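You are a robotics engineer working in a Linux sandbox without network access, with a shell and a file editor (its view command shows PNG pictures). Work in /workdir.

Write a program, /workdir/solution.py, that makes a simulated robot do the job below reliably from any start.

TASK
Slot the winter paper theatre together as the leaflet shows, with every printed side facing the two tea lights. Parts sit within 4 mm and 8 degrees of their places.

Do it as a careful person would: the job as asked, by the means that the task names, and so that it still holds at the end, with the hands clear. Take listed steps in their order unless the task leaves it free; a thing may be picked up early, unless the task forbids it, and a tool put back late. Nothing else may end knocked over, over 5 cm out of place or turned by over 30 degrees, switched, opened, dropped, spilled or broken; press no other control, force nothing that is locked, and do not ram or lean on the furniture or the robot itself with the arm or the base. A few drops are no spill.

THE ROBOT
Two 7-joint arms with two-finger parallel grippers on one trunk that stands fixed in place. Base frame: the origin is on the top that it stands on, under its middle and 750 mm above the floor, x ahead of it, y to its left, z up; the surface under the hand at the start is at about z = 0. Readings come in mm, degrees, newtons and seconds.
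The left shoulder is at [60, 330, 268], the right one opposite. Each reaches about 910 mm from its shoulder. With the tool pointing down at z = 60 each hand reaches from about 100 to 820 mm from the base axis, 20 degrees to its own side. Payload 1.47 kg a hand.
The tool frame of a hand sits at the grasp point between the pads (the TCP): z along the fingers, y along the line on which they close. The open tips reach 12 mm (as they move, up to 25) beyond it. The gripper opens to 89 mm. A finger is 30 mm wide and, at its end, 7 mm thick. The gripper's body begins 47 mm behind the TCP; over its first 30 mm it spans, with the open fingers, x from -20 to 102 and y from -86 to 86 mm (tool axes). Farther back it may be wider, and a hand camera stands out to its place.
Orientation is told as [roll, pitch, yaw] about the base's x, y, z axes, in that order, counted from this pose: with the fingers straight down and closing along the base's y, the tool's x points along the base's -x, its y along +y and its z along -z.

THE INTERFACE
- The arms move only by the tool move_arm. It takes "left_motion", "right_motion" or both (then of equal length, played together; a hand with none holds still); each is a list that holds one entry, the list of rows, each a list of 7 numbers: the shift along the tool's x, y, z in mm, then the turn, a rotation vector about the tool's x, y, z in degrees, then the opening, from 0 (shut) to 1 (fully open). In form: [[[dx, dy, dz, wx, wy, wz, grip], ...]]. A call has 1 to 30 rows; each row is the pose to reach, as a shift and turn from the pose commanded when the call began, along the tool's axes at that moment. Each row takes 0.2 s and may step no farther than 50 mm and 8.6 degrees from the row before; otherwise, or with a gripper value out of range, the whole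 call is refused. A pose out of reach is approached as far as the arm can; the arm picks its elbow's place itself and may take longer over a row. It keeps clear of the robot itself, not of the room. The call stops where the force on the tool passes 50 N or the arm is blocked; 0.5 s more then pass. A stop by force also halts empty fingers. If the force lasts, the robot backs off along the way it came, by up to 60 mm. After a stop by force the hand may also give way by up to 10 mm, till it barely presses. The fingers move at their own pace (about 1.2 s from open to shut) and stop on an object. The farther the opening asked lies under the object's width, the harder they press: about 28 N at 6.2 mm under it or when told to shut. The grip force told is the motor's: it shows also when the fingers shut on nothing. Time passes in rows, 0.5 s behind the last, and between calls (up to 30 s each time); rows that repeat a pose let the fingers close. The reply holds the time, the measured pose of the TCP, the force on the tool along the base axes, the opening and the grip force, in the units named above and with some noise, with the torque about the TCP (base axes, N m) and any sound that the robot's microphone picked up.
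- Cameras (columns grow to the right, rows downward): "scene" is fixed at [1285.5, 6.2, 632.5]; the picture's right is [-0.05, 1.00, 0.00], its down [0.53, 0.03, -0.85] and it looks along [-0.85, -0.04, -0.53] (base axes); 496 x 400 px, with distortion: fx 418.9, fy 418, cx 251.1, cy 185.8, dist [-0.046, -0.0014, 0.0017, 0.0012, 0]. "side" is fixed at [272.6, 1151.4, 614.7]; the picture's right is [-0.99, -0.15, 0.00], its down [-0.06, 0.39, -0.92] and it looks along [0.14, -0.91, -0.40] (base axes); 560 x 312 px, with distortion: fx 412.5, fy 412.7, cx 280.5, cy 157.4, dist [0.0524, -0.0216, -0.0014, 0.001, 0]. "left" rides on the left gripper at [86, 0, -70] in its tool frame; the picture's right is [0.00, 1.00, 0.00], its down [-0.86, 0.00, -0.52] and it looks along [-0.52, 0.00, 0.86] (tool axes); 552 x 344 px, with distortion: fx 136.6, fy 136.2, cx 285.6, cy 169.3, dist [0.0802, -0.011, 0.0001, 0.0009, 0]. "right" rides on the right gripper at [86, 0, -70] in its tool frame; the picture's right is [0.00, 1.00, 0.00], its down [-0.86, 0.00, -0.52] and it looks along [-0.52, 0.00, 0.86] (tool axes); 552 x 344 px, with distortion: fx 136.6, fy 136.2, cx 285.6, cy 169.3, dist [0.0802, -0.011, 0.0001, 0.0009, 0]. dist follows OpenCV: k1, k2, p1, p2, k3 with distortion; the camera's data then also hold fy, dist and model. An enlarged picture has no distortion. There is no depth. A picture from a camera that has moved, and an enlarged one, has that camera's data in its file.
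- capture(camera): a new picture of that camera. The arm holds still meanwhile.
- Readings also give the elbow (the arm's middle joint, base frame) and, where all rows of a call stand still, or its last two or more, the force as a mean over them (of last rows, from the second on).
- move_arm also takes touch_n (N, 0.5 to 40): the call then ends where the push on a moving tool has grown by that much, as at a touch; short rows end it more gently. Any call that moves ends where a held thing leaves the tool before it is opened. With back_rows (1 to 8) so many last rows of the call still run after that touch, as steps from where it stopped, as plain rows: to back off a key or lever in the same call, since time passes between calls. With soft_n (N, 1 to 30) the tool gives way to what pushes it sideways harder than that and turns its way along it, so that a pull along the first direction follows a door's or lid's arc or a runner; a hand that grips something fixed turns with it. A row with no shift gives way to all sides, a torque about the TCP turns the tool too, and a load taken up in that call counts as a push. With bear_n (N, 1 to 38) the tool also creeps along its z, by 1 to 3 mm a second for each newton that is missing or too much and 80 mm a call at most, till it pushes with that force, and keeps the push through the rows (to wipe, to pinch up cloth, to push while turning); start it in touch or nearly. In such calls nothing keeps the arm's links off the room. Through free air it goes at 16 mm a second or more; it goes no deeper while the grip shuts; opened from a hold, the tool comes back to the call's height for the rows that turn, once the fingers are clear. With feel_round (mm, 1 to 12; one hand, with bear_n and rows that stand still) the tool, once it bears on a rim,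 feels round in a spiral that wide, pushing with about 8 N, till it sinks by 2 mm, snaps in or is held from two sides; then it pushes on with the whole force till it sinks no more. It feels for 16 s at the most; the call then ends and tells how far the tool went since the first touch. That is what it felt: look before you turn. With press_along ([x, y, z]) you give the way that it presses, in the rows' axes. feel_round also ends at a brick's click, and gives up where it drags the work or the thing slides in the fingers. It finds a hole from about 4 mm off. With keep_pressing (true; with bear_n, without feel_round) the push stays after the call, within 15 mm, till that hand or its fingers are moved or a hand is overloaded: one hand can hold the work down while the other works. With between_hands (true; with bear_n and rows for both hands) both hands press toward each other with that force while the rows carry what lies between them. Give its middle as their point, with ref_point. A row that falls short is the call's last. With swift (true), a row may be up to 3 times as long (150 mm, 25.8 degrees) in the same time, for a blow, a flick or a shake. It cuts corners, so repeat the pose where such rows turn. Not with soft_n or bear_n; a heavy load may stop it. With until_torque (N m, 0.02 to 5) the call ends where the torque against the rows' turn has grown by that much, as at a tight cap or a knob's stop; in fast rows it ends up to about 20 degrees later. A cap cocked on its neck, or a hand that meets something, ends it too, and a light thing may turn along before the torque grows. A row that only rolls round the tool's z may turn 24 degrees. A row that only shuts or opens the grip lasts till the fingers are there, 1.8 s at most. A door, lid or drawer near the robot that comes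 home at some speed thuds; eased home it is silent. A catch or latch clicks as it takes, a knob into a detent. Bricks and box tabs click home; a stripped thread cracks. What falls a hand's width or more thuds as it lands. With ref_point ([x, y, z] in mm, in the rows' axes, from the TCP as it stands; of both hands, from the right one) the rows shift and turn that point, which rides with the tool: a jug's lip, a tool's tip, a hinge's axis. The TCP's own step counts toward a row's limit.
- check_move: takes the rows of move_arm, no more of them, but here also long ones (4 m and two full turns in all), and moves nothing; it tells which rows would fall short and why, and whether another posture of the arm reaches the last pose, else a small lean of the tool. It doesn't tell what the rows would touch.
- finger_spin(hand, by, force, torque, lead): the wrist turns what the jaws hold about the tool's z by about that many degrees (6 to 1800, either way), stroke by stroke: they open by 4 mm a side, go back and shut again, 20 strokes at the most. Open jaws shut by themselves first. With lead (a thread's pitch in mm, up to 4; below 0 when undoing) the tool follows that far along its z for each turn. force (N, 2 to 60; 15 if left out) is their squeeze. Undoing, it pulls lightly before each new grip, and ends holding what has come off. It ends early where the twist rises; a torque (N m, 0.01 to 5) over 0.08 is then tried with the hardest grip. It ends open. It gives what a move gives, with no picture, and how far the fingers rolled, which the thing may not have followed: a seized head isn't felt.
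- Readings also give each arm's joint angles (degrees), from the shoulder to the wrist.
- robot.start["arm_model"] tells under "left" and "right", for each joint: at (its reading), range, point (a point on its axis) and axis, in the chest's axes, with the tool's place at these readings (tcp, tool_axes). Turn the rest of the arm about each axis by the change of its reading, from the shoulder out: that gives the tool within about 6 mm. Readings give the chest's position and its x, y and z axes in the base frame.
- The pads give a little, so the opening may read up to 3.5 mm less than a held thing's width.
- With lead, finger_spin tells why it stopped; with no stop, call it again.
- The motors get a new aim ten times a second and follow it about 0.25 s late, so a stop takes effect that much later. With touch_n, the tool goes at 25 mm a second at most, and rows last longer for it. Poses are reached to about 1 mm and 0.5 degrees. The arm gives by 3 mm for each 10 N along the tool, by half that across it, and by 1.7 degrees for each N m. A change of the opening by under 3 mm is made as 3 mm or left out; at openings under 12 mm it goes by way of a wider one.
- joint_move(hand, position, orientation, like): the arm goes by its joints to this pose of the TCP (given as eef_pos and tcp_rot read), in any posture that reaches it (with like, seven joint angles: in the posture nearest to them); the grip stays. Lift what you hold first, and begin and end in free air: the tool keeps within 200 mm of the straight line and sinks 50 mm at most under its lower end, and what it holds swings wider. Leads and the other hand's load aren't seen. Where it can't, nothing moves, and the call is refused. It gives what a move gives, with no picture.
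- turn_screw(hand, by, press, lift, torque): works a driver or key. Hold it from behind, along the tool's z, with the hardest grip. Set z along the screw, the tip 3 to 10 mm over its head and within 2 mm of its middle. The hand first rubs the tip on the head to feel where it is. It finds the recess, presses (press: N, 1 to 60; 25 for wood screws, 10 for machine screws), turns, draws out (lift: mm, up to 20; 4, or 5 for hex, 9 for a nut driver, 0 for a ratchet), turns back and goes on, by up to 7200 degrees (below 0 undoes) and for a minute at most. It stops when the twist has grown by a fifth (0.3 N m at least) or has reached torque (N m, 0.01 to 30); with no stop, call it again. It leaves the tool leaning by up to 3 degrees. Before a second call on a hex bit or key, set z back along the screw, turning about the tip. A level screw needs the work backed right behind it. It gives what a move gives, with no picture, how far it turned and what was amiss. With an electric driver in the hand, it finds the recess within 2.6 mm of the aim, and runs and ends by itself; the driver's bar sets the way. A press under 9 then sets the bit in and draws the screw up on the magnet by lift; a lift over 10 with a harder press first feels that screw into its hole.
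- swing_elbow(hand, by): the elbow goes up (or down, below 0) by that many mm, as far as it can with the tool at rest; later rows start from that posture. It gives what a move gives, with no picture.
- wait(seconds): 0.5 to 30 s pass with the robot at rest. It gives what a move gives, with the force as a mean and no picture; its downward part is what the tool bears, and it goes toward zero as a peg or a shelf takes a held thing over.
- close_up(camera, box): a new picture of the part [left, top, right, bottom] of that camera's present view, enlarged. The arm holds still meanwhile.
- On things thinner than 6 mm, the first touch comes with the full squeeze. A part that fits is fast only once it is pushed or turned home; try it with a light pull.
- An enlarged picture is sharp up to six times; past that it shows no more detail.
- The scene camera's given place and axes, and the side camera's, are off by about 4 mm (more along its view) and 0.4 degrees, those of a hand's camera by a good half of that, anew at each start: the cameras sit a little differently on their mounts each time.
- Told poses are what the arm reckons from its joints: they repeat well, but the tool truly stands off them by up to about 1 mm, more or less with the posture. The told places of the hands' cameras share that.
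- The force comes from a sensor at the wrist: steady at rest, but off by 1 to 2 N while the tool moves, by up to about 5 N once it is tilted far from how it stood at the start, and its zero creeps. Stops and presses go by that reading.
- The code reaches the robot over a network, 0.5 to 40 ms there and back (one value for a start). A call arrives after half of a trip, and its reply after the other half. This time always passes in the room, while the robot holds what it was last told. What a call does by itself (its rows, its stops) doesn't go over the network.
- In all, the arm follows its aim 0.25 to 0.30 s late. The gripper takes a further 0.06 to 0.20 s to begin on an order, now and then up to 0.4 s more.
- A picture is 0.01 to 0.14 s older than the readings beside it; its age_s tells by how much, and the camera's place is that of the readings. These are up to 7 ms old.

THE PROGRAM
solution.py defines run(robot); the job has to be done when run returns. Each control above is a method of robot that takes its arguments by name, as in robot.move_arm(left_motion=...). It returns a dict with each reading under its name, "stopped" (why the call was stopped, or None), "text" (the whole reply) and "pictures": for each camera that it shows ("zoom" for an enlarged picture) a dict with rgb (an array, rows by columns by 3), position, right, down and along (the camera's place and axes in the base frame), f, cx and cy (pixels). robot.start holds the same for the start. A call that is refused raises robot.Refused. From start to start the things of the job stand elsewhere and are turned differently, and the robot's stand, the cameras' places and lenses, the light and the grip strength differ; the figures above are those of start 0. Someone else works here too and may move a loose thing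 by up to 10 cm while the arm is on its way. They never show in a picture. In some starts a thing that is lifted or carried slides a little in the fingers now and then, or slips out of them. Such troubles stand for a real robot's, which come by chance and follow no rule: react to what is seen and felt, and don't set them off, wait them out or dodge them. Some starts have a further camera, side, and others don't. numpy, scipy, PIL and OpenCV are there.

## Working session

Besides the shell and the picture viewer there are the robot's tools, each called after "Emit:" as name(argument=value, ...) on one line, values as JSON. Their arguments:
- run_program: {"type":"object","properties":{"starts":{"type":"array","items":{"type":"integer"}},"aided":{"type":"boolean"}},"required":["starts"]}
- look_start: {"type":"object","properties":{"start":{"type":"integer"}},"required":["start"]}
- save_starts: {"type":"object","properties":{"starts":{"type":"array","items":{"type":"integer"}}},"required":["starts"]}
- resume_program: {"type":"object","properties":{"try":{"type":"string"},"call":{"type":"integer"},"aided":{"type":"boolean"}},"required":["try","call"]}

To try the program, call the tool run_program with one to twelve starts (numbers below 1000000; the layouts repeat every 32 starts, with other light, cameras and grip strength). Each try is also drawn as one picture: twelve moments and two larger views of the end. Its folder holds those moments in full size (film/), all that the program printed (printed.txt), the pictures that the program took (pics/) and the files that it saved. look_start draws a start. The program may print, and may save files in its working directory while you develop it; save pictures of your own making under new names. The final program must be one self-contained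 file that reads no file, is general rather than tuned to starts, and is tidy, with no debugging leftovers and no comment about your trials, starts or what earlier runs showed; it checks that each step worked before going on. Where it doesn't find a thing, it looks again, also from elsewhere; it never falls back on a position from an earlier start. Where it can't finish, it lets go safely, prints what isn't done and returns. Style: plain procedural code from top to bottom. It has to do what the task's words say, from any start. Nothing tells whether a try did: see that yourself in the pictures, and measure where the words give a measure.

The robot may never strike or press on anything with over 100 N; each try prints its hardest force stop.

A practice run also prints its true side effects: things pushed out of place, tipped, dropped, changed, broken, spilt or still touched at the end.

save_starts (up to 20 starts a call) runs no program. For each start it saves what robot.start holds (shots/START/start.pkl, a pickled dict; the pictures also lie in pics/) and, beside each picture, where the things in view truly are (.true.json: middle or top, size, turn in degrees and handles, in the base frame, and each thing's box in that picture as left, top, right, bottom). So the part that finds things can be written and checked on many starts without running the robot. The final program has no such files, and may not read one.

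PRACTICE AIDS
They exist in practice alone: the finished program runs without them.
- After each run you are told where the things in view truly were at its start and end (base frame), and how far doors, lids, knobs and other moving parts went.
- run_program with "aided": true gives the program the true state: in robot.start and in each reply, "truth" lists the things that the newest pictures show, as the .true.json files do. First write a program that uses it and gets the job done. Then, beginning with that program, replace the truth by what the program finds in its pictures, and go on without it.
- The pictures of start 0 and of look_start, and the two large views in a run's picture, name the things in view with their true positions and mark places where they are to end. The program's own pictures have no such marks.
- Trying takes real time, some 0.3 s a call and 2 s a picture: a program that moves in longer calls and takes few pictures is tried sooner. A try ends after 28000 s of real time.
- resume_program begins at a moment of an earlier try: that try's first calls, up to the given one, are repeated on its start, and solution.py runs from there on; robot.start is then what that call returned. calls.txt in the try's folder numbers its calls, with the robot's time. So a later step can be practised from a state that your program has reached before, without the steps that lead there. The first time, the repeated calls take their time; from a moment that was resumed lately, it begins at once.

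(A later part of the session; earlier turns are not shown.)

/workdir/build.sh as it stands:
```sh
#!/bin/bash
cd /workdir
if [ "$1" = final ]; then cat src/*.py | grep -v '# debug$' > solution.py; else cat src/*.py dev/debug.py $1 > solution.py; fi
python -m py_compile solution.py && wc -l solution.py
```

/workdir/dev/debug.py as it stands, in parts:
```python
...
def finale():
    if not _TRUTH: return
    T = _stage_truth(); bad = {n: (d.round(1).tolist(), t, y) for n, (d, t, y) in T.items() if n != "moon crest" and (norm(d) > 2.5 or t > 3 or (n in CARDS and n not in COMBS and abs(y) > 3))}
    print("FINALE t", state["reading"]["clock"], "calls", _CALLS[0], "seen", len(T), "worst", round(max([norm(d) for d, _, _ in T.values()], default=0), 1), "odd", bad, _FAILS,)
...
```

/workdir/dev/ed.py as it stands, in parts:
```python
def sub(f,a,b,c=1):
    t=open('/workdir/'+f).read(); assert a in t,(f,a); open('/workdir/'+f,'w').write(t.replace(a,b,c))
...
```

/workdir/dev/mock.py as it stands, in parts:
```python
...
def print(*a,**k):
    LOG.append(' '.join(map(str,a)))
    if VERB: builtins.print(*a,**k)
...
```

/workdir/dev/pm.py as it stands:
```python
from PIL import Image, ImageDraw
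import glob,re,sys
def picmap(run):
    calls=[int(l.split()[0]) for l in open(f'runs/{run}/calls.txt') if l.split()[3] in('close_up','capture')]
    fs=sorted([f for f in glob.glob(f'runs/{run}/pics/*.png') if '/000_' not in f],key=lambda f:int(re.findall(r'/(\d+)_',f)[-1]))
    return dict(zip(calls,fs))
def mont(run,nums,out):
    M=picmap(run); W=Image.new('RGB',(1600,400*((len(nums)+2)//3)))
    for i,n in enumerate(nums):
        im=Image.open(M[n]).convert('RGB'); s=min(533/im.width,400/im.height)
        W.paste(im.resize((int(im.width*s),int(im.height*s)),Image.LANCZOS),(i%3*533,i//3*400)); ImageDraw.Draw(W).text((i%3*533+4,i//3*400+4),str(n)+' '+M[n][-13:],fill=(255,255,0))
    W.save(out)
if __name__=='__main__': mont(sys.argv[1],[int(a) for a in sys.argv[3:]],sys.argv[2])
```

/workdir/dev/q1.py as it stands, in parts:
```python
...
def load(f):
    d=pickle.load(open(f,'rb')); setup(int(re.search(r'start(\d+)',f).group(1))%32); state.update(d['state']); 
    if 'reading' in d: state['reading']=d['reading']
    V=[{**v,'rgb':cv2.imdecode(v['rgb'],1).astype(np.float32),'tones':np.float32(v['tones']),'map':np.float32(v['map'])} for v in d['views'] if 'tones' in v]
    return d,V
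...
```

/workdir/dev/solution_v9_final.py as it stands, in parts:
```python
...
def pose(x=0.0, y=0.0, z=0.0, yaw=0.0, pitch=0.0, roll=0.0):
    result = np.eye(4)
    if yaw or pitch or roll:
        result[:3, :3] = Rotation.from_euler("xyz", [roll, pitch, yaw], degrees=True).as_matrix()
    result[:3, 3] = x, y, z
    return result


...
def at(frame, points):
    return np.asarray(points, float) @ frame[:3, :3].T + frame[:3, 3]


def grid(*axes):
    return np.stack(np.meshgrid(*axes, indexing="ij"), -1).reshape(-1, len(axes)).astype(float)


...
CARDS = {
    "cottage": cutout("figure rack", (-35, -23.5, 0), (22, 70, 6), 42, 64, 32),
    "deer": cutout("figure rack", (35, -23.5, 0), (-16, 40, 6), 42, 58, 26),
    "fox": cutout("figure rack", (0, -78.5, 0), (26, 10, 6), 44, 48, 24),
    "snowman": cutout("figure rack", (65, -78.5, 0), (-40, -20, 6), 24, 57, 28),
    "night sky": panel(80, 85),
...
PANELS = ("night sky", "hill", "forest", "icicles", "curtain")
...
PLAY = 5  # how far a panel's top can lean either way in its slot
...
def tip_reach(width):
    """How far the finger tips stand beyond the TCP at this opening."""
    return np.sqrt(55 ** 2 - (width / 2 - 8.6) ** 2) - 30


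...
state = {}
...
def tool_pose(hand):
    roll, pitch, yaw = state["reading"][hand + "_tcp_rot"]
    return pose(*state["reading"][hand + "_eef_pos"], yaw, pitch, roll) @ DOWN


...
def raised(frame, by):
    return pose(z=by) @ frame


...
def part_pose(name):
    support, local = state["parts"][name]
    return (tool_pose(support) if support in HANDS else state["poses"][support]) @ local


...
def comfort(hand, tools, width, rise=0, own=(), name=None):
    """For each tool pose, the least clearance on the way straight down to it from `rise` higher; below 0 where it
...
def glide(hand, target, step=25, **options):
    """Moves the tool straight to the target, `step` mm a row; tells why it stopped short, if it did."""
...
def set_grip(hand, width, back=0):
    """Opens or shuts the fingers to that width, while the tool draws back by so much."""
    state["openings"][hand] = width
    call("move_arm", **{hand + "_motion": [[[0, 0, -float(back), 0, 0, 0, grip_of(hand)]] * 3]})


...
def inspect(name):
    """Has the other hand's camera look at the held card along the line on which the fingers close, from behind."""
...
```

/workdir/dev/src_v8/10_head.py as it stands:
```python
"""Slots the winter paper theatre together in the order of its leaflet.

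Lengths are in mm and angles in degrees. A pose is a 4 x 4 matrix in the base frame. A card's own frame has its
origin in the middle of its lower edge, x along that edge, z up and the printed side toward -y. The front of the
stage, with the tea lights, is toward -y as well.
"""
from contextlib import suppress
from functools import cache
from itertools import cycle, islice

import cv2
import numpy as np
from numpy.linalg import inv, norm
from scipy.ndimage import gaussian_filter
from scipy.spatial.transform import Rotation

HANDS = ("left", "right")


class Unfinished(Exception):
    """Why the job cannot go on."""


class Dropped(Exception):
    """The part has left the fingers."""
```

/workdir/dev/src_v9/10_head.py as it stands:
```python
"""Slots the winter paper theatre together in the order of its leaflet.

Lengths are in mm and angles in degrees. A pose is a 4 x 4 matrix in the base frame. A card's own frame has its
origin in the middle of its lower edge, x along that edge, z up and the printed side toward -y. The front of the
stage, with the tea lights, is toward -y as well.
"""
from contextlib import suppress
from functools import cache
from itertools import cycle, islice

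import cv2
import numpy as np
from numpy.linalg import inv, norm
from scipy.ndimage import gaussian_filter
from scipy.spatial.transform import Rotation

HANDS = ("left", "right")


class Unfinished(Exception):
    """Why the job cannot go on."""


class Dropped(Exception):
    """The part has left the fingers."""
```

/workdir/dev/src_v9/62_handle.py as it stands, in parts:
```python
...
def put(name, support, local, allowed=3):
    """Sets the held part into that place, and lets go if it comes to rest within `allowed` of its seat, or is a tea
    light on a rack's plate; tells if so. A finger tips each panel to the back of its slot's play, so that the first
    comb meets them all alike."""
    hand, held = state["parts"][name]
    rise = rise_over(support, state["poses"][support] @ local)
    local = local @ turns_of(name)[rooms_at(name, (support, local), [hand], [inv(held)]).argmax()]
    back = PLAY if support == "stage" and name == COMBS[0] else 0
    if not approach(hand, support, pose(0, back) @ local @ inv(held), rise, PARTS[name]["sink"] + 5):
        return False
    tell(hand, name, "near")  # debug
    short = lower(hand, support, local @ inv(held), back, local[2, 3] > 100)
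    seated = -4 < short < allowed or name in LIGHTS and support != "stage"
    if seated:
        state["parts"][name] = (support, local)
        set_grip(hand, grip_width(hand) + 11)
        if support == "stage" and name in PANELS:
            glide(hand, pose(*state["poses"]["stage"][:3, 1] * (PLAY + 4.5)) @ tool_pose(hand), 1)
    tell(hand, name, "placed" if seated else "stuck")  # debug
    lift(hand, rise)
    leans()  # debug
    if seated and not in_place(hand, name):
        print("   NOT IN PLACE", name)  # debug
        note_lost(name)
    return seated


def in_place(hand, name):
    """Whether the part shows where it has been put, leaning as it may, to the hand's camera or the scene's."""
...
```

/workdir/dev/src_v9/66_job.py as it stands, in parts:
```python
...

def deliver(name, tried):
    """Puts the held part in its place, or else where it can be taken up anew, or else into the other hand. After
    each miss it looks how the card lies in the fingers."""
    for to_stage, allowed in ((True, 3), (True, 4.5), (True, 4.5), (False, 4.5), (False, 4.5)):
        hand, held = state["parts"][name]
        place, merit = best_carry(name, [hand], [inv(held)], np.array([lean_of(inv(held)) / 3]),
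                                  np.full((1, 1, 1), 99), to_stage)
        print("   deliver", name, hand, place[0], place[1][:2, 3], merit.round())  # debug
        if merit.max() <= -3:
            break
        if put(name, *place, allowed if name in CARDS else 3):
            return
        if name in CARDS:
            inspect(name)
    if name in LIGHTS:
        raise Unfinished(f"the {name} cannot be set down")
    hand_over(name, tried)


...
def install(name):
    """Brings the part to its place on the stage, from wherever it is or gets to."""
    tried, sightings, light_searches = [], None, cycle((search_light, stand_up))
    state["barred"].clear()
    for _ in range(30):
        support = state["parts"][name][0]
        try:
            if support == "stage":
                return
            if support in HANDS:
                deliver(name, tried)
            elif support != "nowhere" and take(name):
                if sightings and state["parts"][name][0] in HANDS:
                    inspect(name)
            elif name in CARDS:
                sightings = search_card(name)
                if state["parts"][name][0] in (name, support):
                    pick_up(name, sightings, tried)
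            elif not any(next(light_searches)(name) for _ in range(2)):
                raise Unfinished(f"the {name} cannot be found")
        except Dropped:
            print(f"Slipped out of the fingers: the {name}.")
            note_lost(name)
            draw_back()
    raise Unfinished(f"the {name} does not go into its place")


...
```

```bash
cd /workdir && ./build.sh final; awk '{print $1,$2,$4}' runs/052_start310/calls.txt | sed -n 286,302p | tr '\n' ';'; echo; cat runs/053_start310/calls.txt | tail -12 | tr '\n' ';'; python - <<'E'
import sys,json
sys.path.insert(0,'dev')
from pm import picmap
M=picmap('052_start310')
for n in (291,293,300,301):
    j=json.load(open(M[n][:-3]+'json')); print(n,j['position'],j['along'])
E
```

```text
2216 solution.py
286 515.1 move_arm;287 516.6 move_arm;288 518.6 move_arm;289 522.3 joint_move;290 523.6 wait;291 523.7 close_up;292 529.3 move_arm;293 529.4 close_up;294 531.2 move_arm;295 535.7 move_arm;296 537.3 move_arm;297 540.1 move_arm;298 541.6 move_arm;299 543.6 move_arm;300 543.6 close_up;301 543.8 close_up;302 546.0 move_arm;
293 529.4 s close_up;294 531.2 s move_arm;295 535.7 s move_arm;296 535.8 s close_up;297 537.3 s move_arm;298 537.4 s close_up;299 540.1 s move_arm;300 540.1 s close_up;301 541.7 s move_arm;302 541.7 s close_up;303 543.7 s move_arm;304 543.7 s close_up;291 [556.4, -175.0, 335.2] [-0.5027, 0.1141, -0.8569]
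293 [556.4, -177.0, 220.5] [-0.4984, 0.1236, -0.8581]
300 [558.5, -166.9, 335.5] [-0.5052, 0.1143, -0.8554]
301 [558.6, -166.9, 335.4] [-0.5053, 0.1143, -0.8554]
```

```bash
cd /workdir && cat > /tmp/e5.py <<'E'
exec(open('dev/ed.py').read())
f='src/62_handle.py'
sub(f,'''            glide(hand, pose(*state["poses"]["stage"][:3, 1] * (PLAY + 4.5)) @ tool_pose(hand), 1)
''','''            for push in (PLAY + 4.5, -5):
                glide(hand, pose(*state["poses"]["stage"][:3, 1] * push) @ tool_pose(hand), 1)
''')
sub(f,'''    if seated and not in_place(hand, name):
''','''    if seated and (not in_place(hand, name) or support == "stage" and name in PANELS and juts_out(hand, name)):
''')
s=open(f).read()
s+='''

def juts_out(hand, name):
    """Feels with the shut finger tips whether the panel stands too high, as when one corner is out of its slot."""
    start, frame = tool_pose(hand), part_pose(name)
    tips = at(inv(frame) @ start, grid([-15.5, 15.5], [0], [tip_reach(0)]))
    drop = tips[:, 2].min() - CARDS[name]["height"] - 1.5
    targets = [pose(*-frame[:2, 0] * tips[:, 0].mean() * share, -drop) @ start for share in (1, 0.5, 0)]
    target = targets[np.minimum(comfort(hand, targets, 0, drop, name=name), 3).argmax()]
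    set_grip(hand, 0)
    glide(hand, raised(target, 20))
    touched = glide(hand, target, 1.2, touch_n=3.5)
    print("   felt", name, bool(touched), (tool_pose(hand) - target)[2, 3].round(1), state["reading"][hand + "_wrist_force"])  # debug
    glide(hand, start)
    return bool(touched)
'''
open(f,'w').write(s)
f='src/66_job.py'
sub(f,'def deliver(name, tried):','def deliver(name, tried, misses):')
sub(f,'''            return
        if name in CARDS:
            inspect(name)
''','''            return
        if next(misses) >= 12:
            raise Unfinished(f"the {name} does not go into its place")
        if name in CARDS:
            inspect(name)
''')
sub(f,'tried, sightings, light_searches = [], None, cycle((search_light, stand_up))','tried, misses, sightings, light_searches = [], counter(1), None, cycle((search_light, stand_up))')
sub(f,'deliver(name, tried)\n','deliver(name, tried, misses)\n')
sub('src/10_head.py','from itertools import cycle, islice','from itertools import count as counter, cycle, islice')
E
python /tmp/e5.py && cat > dev/inject3.py <<'E'

_lower = lower; _DONE = set(); _soft = soft_install
def lower(hand, support, local, back, on_top):
    short = _lower(hand, support, local, back, on_top)
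    name = [n for n, (s, _) in state["parts"].items() if s == hand][0]
    if name in ("forest", "curtain") and support == "stage" and short < 3 and name not in _DONE:
        _DONE.add(name); side = (1 if name == "curtain" else -1) * (1 if state["poses"]["stage"][0, 3] < 500 else -1)
        seat = tool_pose(hand); S = state["poses"]["stage"]
        glide(hand, raised(seat, 15), 3); glide(hand, pose(*S[:2, 0] * 6 * side, 15) @ seat, 2)
        glide(hand, pose(*S[:2, 0] * 6 * side, 6) @ seat, 1, touch_n=4)
        print("INJECT cocked", name, side, (tool_pose(hand) - seat)[2, 3].round(1))
    return short
def soft_install(name):
    _soft(name)
    if name == "second comb":
        finale(); raise RuntimeError("end of this test")
E
./build.sh dev/inject3.py && diff -r dev/src_v9 src | head -70; timeout 200 python dev/mock.py 0:1 2>&1 | tail -3
```

```text
2384 solution.py
diff -r dev/src_v9/10_head.py src/10_head.py
9c9
< from itertools import cycle, islice
---
> from itertools import count as counter, cycle, islice
diff -r dev/src_v9/62_handle.py src/62_handle.py
125c125,126
<             glide(hand, pose(*state["poses"]["stage"][:3, 1] * (PLAY + 4.5)) @ tool_pose(hand), 1)
---
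>             for push in (PLAY + 4.5, -5):
>                 glide(hand, pose(*state["poses"]["stage"][:3, 1] * push) @ tool_pose(hand), 1)
129c130
<     if seated and not in_place(hand, name):
---
>     if seated and (not in_place(hand, name) or support == "stage" and name in PANELS and juts_out(hand, name)):
143a145,159
> 
> 
> def juts_out(hand, name):
>     """Feels with the shut finger tips whether the panel stands too high, as when one corner is out of its slot."""
>     start, frame = tool_pose(hand), part_pose(name)
>     tips = at(inv(frame) @ start, grid([-15.5, 15.5], [0], [tip_reach(0)]))
>     drop = tips[:, 2].min() - CARDS[name]["height"] - 1.5
>     targets = [pose(*-frame[:2, 0] * tips[:, 0].mean() * share, -drop) @ start for share in (1, 0.5, 0)]
>     target = targets[np.minimum(comfort(hand, targets, 0, drop, name=name), 3).argmax()]
>     set_grip(hand, 0)
>     glide(hand, raised(target, 20))
>     touched = glide(hand, target, 1.2, touch_n=3.5)
>     print("   felt", name, bool(touched), (tool_pose(hand) - target)[2, 3].round(1), state["reading"][hand + "_wrist_force"])  # debug
>     glide(hand, start)
>     return bool(touched)
diff -r dev/src_v9/66_job.py src/66_job.py
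5c5
< def deliver(name, tried):
---
> def deliver(name, tried, misses):
16a17,18
>         if next(misses) >= 12:
>             raise Unfinished(f"the {name} does not go into its place")
33c35
<     tried, sightings, light_searches = [], None, cycle((search_light, stand_up))
---
>     tried, misses, sightings, light_searches = [], counter(1), None, cycle((search_light, stand_up))
41c43
<                 deliver(name, tried)
---
>                 deliver(name, tried, misses)
0 ok | low [] shift [3, -2, 0] over [178, 152, 142] ref 0 short [] [] 20 s
```

Emit:
run_program(starts=[310,308], aided=true)

```text
start 310: the program crashed; ended at 1062 s after 581 calls; force stops 0; side effects: none; picture: runs/054_start310/film.png
truly, at the start (base frame, mm): theatre stage middle [481.0, -126.0, 9.0], turned -13.0 degrees; curtain panel middle [552.0, -472.0, 61.0], turned 86.0 degrees; icicle panel middle [635.0, -478.0, 61.0], turned 86.0 degrees; forest panel middle [515.0, -469.0, 61.0], turned 86.0 degrees; hill panel middle [595.0, -475.0, 61.0], turned 86.0 degrees; night sky panel middle [475.0, -466.0, 61.0], turned 86.0 degrees; card cottage middle [512.0, 146.0, 37.0], turned 88.0 degrees; card deer middle [514.0, 214.0, 34.0], turned 88.0 degrees; card fox middle [568.0, 183.0, 29.0], turned 88.0 degrees; card snowman middle [570.0, 244.0, 34.0], turned 88.0 degrees; card sleigh middle [566.0, 115.0, 23.0], turned 88.0 degrees; notched comb middle [564.0, -355.0, 20.0], turned 176.0 degrees; battery tea light middle [610.0, 177.0, 23.0], turned -154.0 degrees; notched comb middle [566.0, -318.0, 20.0], turned 176.0 degrees; battery tea light middle [588.0, 303.0, 23.0], turned -15.0 degrees; star crest middle [458.0, 183.0, 28.0], turned 88.0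 degrees
truly, at the end (base frame, mm): theatre stage middle [479.0, -122.0, 9.0], turned -13.0 degrees; curtain panel middle [471.0, -156.0, 62.0], turned -13.0 degrees; icicle panel middle [477.0, -127.0, 62.0], turned -13.0 degrees; forest panel middle [484.0, -98.0, 62.0], turned -13.0 degrees; hill panel middle [491.0, -69.0, 62.0], turned -13.0 degrees; night sky panel middle [498.0, -40.0, 62.0], turned -13.0 degrees; card cottage middle [516.0, -59.0, 38.0], turned -13.0 degrees; card deer middle [470.0, -79.0, 35.0], turned -13.0 degrees; card fox middle [509.0, -119.0, 30.0], turned -13.0 degrees; card snowman middle [435.0, -133.0, 35.0], turned -13.0 degrees; card sleigh middle [567.0, 115.0, 23.0], turned 88.0 degrees; notched comb middle [547.0, -112.0, 117.0], turned -103.0 degrees; battery tea light middle [611.0, 177.0, 23.0], turned -154.0 degrees; notched comb middle [422.0, -83.0, 117.0], turned 77.0 degrees; battery tea light middle [589.0, 302.0, 23.0], turned -15.0 degrees; star crest middle [459.0, 183.0, 28.0], turned 88.0 degrees
FINALE t 1060.7 calls 581 seen 11 worst 0.9 odd {} []
Traceback (most recent call last):
  File "solution.py", line 2275, in run
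    soft_install(name)  # debug
    ~~~~~~~~~~~~^^^^^^
  File "solution.py", line 2384, in soft_install
    finale(); raise RuntimeError("end of this test")
              ^^^^^^^^^^^^^^^^^^^^^^^^^^^^^^^^^^^^^^
RuntimeError: end of this test

start 308: the program crashed; ended at 1001 s after 568 calls; force stops 0; side effects: none; picture: runs/054_start308/film.png
truly, at the start (base frame, mm): theatre stage middle [442.0, -73.0, 9.0], turned 163.0 degrees; curtain panel middle [720.0, -299.0, 61.0], turned 140.0 degrees; icicle panel middle [773.0, -236.0, 61.0], turned 140.0 degrees; forest panel middle [695.0, -328.0, 61.0], turned 140.0 degrees; hill panel middle [747.0, -267.0, 61.0], turned 140.0 degrees; night sky panel middle [669.0, -358.0, 61.0], turned 140.0 degrees; card cottage middle [257.0, 105.0, 37.0], turned 137.0 degrees; card deer middle [207.0, 151.0, 34.0], turned 137.0 degrees; card fox middle [266.0, 171.0, 29.0], turned 137.0 degrees; card snowman middle [221.0, 213.0, 34.0], turned 137.0 degrees; card sleigh middle [315.0, 125.0, 23.0], turned 137.0 degrees; notched comb middle [632.0, -221.0, 20.0], turned -130.0 degrees; battery tea light middle [137.0, 206.0, 23.0], turned 127.0 degrees; notched comb middle [604.0, -197.0, 20.0], turned -130.0 degrees; battery tea light middle [227.0, 301.0, 23.0], turned -108.0 degrees; star crest middle [194.0, 88.0, 28.0], turned 137.0 degrees
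truly, at the end (base frame, mm): theatre stage middle [441.0, -73.0, 9.0], turned 163.0 degrees; curtain panel middle [452.0, -39.0, 62.0], turned 163.0 degrees; icicle panel middle [443.0, -68.0, 62.0], turned 163.0 degrees; forest panel middle [434.0, -97.0, 62.0], turned 163.0 degrees; hill panel middle [426.0, -125.0, 62.0], turned 163.0 degrees; night sky panel middle [417.0, -154.0, 62.0], turned 163.0 degrees; card cottage middle [400.0, -133.0, 38.0], turned 163.0 degrees; card deer middle [446.0, -116.0, 35.0], turned 163.0 degrees; card fox middle [410.0, -73.0, 30.0], turned 163.0 degrees; card snowman middle [486.0, -66.0, 35.0], turned 163.0 degrees; card sleigh middle [315.0, 125.0, 23.0], turned 137.0 degrees; notched comb middle [374.0, -78.0, 117.0], turned -107.0 degrees; battery tea light middle [136.0, 206.0, 23.0], turned 127.0 degrees; notched comb middle [496.0, -116.0, 117.0], turned 73.0 degrees; battery tea light middle [227.0, 301.0, 23.0], turned -108.0 degrees; star crest middle [194.0, 88.0, 28.0], turned 137.0 degrees
FINALE t 999.9 calls 568 seen 11 worst 1.5 odd {} []
Traceback (most recent call last):
  File "solution.py", line 2275, in run
    soft_install(name)  # debug
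    ~~~~~~~~~~~~^^^^^^
  File "solution.py", line 2384, in soft_install
    finale(); raise RuntimeError("end of this test")
              ^^^^^^^^^^^^^^^^^^^^^^^^^^^^^^^^^^^^^^
RuntimeError: end of this test
```

```bash
cd /workdir && ./build.sh final; for d in runs/054_*; do echo "=== $d"; sed -n '/== night sky/,$p' $d/log.txt | grep -v -E "measure|\[ (near|lifted)|gripped|swayed|bore" | cut -c1-170 | head -90; done
```

```text
2233 solution.py
=== runs/054_start308
 193 == night sky call 193 t 292.2
 193 night sky right merit 23 grasp [  4.   0. 119.   0.  10.   0.]
 205    deliver night sky right stage [ 0. 85.] [[25.]]
 213    lowered [-0.4 -0.5 -0.7  0.1 -0.2 -0. ] short 0.6 [-0.4, 0.1, 0.5]
 217    [ placed [1.  1.5 0.5] yaw 0 tilt 3 ] w 14.8 call 217
 220    leans nights:2.0/3
 225    felt night sky False -0.4 [0.0, 0.1, -0.1]
 226 == hill call 226 t 347.0
 226 hill right merit 18 grasp [ 12.   0. 121.   0.  30.   0.]
 237    recognise panel rack [ 1. -9.  1.] 0.62
 248    deliver hill right stage [ 0. 55.] [[18.]]
 256    lowered [ 0.8 -0.5 -1.1  0.4  0.4 -0.1] short 1.3 [-0.1, 0.3, 0.3]
 260    [ placed [0.3 1.9 0.4] yaw 0 tilt 3 ] w 14.8 call 260
 263    leans nights:2.0/3 hill:2.6/3
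 268    felt hill False 1.2 [-0.3, 0.5, -0.3]
 269 == forest call 269 t 420.3
 269 forest right merit 22 grasp [ 29.   0. 119.   0.  10.   0.]
 282    deliver forest right stage [ 0. 25.] [[25.]]
 290    lowered [ 0.2 -0.5 -0.  -0.  -0.1  0.2] short 0.0 [-0.4, 0.2, 0.7]
 293 INJECT cocked forest -1 11.2
 297    [ placed [-3.1  2.   6.1] yaw 0 tilt 6 ] w 14.8 call 297
 300    leans nights:2.3/3 hill:2.9/3 forest:2.3/6
 305    felt forest True 3.2 [-0.3, 0.2, 0.4]
 306    NOT IN PLACE forest
 323    found forest [ 442. -101.   11.   -8.   -2.  163.] 0.43 4
 323    pick up forest left 29 of 80 [  0.   0. 122.   0. 180.   0.] 3 16
 329    close [ 0.3  0.1 -0.   0.  -0.1  0. ] 0.49
 332    reached [ 0.5  0.1 -1.  -0.  -0.3 -0. ]
 333    shut 2.9
 336    meet 0 [320. 125. 200. -30.   0. -20.] 55
 343    held [ 0.4  0.   1.2  0.   0.  -0. ] [0.89 0.77]
 343    deliver forest left stage [ 0. 25.] [[29.]]
 354    lowered [-0.5  0.3 -0.2  0.3  0.2  0.2] short 0.2 [-0.4, -0.6, 0.4]
 358    [ placed [0.3 1.2 0.3] yaw 0 tilt 3 ] w 14.8 call 358
 361    leans nights:2.3/3 hill:2.9/3 forest:2.5/3
 366    felt forest False 0.0 [0.0, -0.7, -0.3]
 367 == icicles call 367 t 633.7
 367 icicles right merit 14 grasp [ 37.   0. 121.   0.  30.   0.]
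 382    deliver icicles right stage [ 0. -5.] [[18.]]
 391    lowered [ 0.5 -0.9 -0.7  0.2  0.4 -0.1] short 0.8 [-0.3, 0.3, 0.0]
 395    [ placed [-0.1  1.1  0.4] yaw 0 tilt 3 ] w 14.8 call 395
 398    leans nights:2.3/3 hill:2.9/3 forest:2.5/3 icicle:1.8/3
 403    felt icicles False 0.0 [-0.3, 0.1, -0.7]
 404 == curtain call 404 t 696.9
 404 curtain right merit 21 grasp [  8.   0. 120.   0.  20.   0.]
 416    deliver curtain right stage [  0. -35.] [[22.]]
 425    lowered [ 0.5 -0.5 -0.   0.3  0.1 -0.3] short 0.2 [-1.9, -0.1, 3.6]
 428 INJECT cocked curtain 1 12.1
 432    [ placed [3.6 1.9 6. ] yaw 0 tilt 5 ] w 14.8 call 432
 435    leans nights:2.0/3 hill:2.6/3 forest:2.2/3 icicle:1.8/3 curtai:2.4/5
 440    felt curtain True 5.4 [-0.1, -0.2, 0.3]
 441    NOT IN PLACE curtain
 460    found curtain [445. -38.  14.   6.  -5. 163.] 0.47 4
 460    pick up curtain left 29 of 80 [  0.   0. 122.   0. 180.   0.] 3 16
 466    close [-0.1  0.5 -0.4  0.2  0.2  0. ] 0.49
 469    reached [ 0.2 -0.6 -0.1  0.3 -0.1  0.1]
 470    shut 3.2
 473    meet 0 [320. 125. 200. -30.   0. -20.] 55
 479    held [ 1.1  0.  -1.7  0.  -0.2  0. ] [0.91 0.91]
 479    deliver curtain left stage [  0. -35.] [[29.]]
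 490    lowered [-0.4  0.5 -0.   0.2  0.2  0.1] short 0.0 [-0.4, -0.6, 0.2]
 494    [ placed [-0.2  1.3 -0.1] yaw 0 tilt 3 ] w 14.8 call 494
 497    leans nights:2.0/3 hill:1.6/3 forest:2.2/3 icicle:1.8/3 curtai:2.4/3
 502    felt curtain False -0.2 [-0.5, -0.7, -0.4]
 503 == first comb call 503 t 909.0
 503 first comb right merit 28 grasp [ 0.  0. 43.  0.  0.  0.]
 518    deliver first comb right stage [-64.  25.] [[29.]]
 530    lowered [-0.9 -0.4 -0.5 -0.  -0.1 -0. ] short 0.5 [0.1, -0.2, 5.1]
 532    [ placed [ 0.3 -0.4 -0.1] yaw 0 tilt 0 ] w 14.8 call 532
 535    leans nights:-0.5/0 hill:-0.6/0 forest:-0.0/0 icicle:-0.4/0 curtai:-0.7/0 firstc:-1.2/0
 537 == second comb call 537 t 960.7
 537 second comb right merit 28 grasp [ 0.  0. 43.  0.  0.  0.]
 549    deliver second comb right stage [64. 25.] [[29.]]
 560    lowered [ 0.7  0.1  0.1  0.   0.  -0. ] short -0.1 [0.2, 0.2, -0.1]
 562    [ placed [-0.8  0.6 -0.4] yaw 0 tilt 0 ] w 14.8 call 562
 565    leans nights:-0.5/0 hill:-0.9/0 forest:-0.0/0 icicle:-0.4/0 curtai:-0.7/0 firstc:-0.1/0 second:-0.5/0
 568 FINALE t 999.9 calls 568 seen 11 worst 1.5 odd {} []
=== runs/054_start310
 201 == night sky call 201 t 318.6
 201 night sky right merit 29 grasp [  0.   0. 117.   0.   0. 180.]
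 216    deliver night sky right stage [ 0. 85.] [[29.]]
 226    lowered [-0.7  0.1 -0.4  0.1  0.2 -0.1] short 0.4 [0.1, 0.4, 3.0]
 230    [ placed [-2.3  1.3  0.3] yaw 0 tilt 3 ] w 14.7 call 230
 233    leans nights:3.1/3
 238    felt night sky False 0.3 [-0.6, 0.4, 0.0]
 239 == hill call 239 t 389.2
 239 hill right merit 29 grasp [  0.   0. 117.   0.   0.   0.]
 251    deliver hill right stage [ 0. 55.] [[29.]]
 260    lowered [-0.4 -0.2 -0.4 -0.1  0.2 -0.1] short 0.4 [-0.6, -0.1, 0.6]
 264    [ placed [-0.4  0.5  0.2] yaw 0 tilt 3 ] w 14.7 call 264
 267    leans nights:3.1/3 hill:2.5/3
 272    felt hill False 0.3 [-0.6, 0.4, 0.2]
 273 == forest call 273 t 450.2
 273 forest right merit 29 grasp [  0.   0. 117.   0.   0. 180.]
 285    deliver forest right stage [ 0. 25.] [[29.]]
 296    lowered [-0.3  0.  -1.6  0.1  0.2 -0.1] short 1.6 [-0.5, 0.1, 0.4]
 299 INJECT cocked forest -1 11.2
 303    [ placed [-3.8  0.8  6.7] yaw 0 tilt 6 ] w 14.7 call 303
 306    leans nights:2.1/3 hill:1.3/3 forest:2.0/6
 311    felt forest True 6.0 [-0.7, -0.2, 0.7]
 312    NOT IN PLACE forest
 328    found forest [477. -99.  14.  -3.   6. -13.] 0.41 4
 328    pick up forest left 29 of 80 [  0.   0. 105. 180.  -0.   0.] 3 16
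 334    close [ 0.3  0.  -0.4  0.2 -0.3  0.1] 0.37
 337    reached [ 0.7 -0.2  0.3 -0.   0.1 -0.2]
 338    shut 2.9
 341    meet 0 [520. 250. 200.   0. -25. -20.] 45
 350    held [-0.8  0.   0.9  0.  -0.2 -0. ] [0.87 0.72]
 350    deliver forest left stage [ 0. 25.] [[29.]]
 365    lowered [ 0.9  0.7 -1.5 -0.3  0.2 -0.1] short 1.5 [0.2, 1.1, 3.6]
 369    [ placed [ 0.9  1.5 -0.2] yaw 0 tilt 3 ] w 14.7 call 369
 372    leans nights:2.1/3 hill:1.5/3 forest:1.7/3
 377    felt forest False 0.3 [0.0, -0.1, 0.0]
 378 == icicles call 378 t 681.9
 378 icicles right merit 28 grasp [  0.   0. 117.   0.   0.   0.]
 393    deliver icicles right stage [ 0. -5.] [[29.]]
 401    lowered [-0.3 -0.1 -0.6 -0.2  0.1  0.2] short 0.6 [-1.1, -0.8, 0.6]
 405    [ placed [-1.1  0.9  0.3] yaw 0 tilt 3 ] w 14.7 call 405
 408    leans nights:2.1/3 hill:2.5/3 forest:1.7/3 icicle:1.9/3
 413    felt icicles False 0.1 [-0.9, -0.3, 0.3]
 414 == curtain call 414 t 748.1
 414 curtain right merit 29 grasp [  0.   0. 117.   0.   0. 180.]
 426    deliver curtain right stage [  0. -35.] [[29.]]
 434    lowered [ 0.  -0.2 -1.   0.1 -0.2  0.1] short 1.0 [-0.6, -0.7, 0.9]
 437 INJECT cocked curtain 1 11.4
 441    [ placed [1.9 1.2 6. ] yaw 0 tilt 6 ] w 14.7 call 441
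 444    leans nights:2.3/3 hill:2.5/3 forest:1.9/3 icicle:2.1/3 curtai:2.9/6
 449    felt curtain True 6.3 [-1.3, -0.4, 0.9]
 450    NOT IN PLACE curtain
 468    found curtain [ 478. -157.   13.   -3.   -4.  -13.] 0.43 4
 468    pick up curtain left 29 of 80 [  0.   0. 122. 180.  -0.   0.] 3 16
 474    close [-0.1 -0.1 -0.2 -0.  -0.1 -0.1] 0.42
 477    reached [-0.1 -0.5 -0.5  0.  -0.  -0.2]
 478    shut 2.9
 481    meet 0 [520. 250. 200.   0. -25. -20.] 45
 490    held [-0.6  0.   1.1 -0.  -0.2  0. ] [0.9 0.9]
 490    deliver curtain left stage [  0. -35.] [[29.]]
 505    lowered [ 0.4  0.  -1.3 -0.2  0.3 -0.1] short 1.3 [-0.4, 0.3, 3.0]
 509    [ placed [ 0.4  1.8 -0.3] yaw 0 tilt 3 ] w 14.7 call 509
 512    leans nights:2.3/3 hill:2.7/3 forest:1.9/3 icicle:2.1/3 curtai:2.2/3
 517    felt curtain False -0.6 [-0.5, 0.5, -0.2]
 518 == first comb call 518 t 971.8
 518 first comb right merit 29 grasp [ 0.  0. 43.  0.  0.  0.]
 533    deliver first comb right stage [-64.  25.] [[29.]]
 546    lowered [-0.3  0.  -0.   0.  -0.1  0.5] short 0.0 [-1.0, -0.2, 3.8]
 548    [ placed [-2.3  0.3  0. ] yaw -1 tilt 0 ] w 14.7 call 548
 551    leans nights:-0.8/0 hill:-0.7/0 forest:-0.3/0 icicle:-0.3/0 curtai:-1.1/0 firstc:-0.8/0
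 553 == second comb call 553 t 1024.5
 553 second comb right merit 29 grasp [ 0.  0. 43.  0.  0.  0.]
 565    deliver second comb right stage [64. 25.] [[29.]]
 573    lowered [0.4 0.3 0.  0.  0.  0.2] short -0.0 [-0.9, 0.1, 0.5]
 575    [ placed [ 1.3 -0.2  0.1] yaw 0 tilt 0 ] w 14.7 call 575
 578    leans nights:-0.8/0 hill:-0.7/0 forest:-0.5/0 icicle:-0.3/0 curtai:0.1/0 firstc:0.1/0 second:0.1/0
 581 FINALE t 1060.7 calls 581 seen 11 worst 0.9 odd {} []
```

```bash
cd /workdir && rm -rf dev/src_v10 && cp -r src dev/src_v10 && ./build.sh final && cp solution.py dev/solution_v10_final.py; grep -n -i -E "debug|truth|pickle|open\(|inject" solution.py; awk 'length>120' solution.py | wc -l; python - <<'E'
import ast,re
s=open('solution.py').read(); t=ast.parse(s)
names=[n.name for n in t.body if isinstance(n,(ast.FunctionDef,ast.ClassDef))]+[x.id for n in t.body if isinstance(n,ast.Assign) for tt in n.targets for x in ast.walk(tt) if isinstance(x,ast.Name)]+[a.asname or a.name for n in t.body if isinstance(n,(ast.Import,ast.ImportFrom)) for a in n.names]
print('unused:',[n for n in names if len(re.findall(r'\b'+n+r'\b',s))<2])
print([l for l in s.splitlines() if 'print(' in l])
E
```

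```text
2233 solution.py
0
unused: ['run']
['            print(f"Slipped out of the fingers: the {name}.")', '        print("The theatre is put together.")', '        print(f"Stopped: {reason}. Not yet in place: {\', \'.join(left) or \'none of the parts\'}.")']
```

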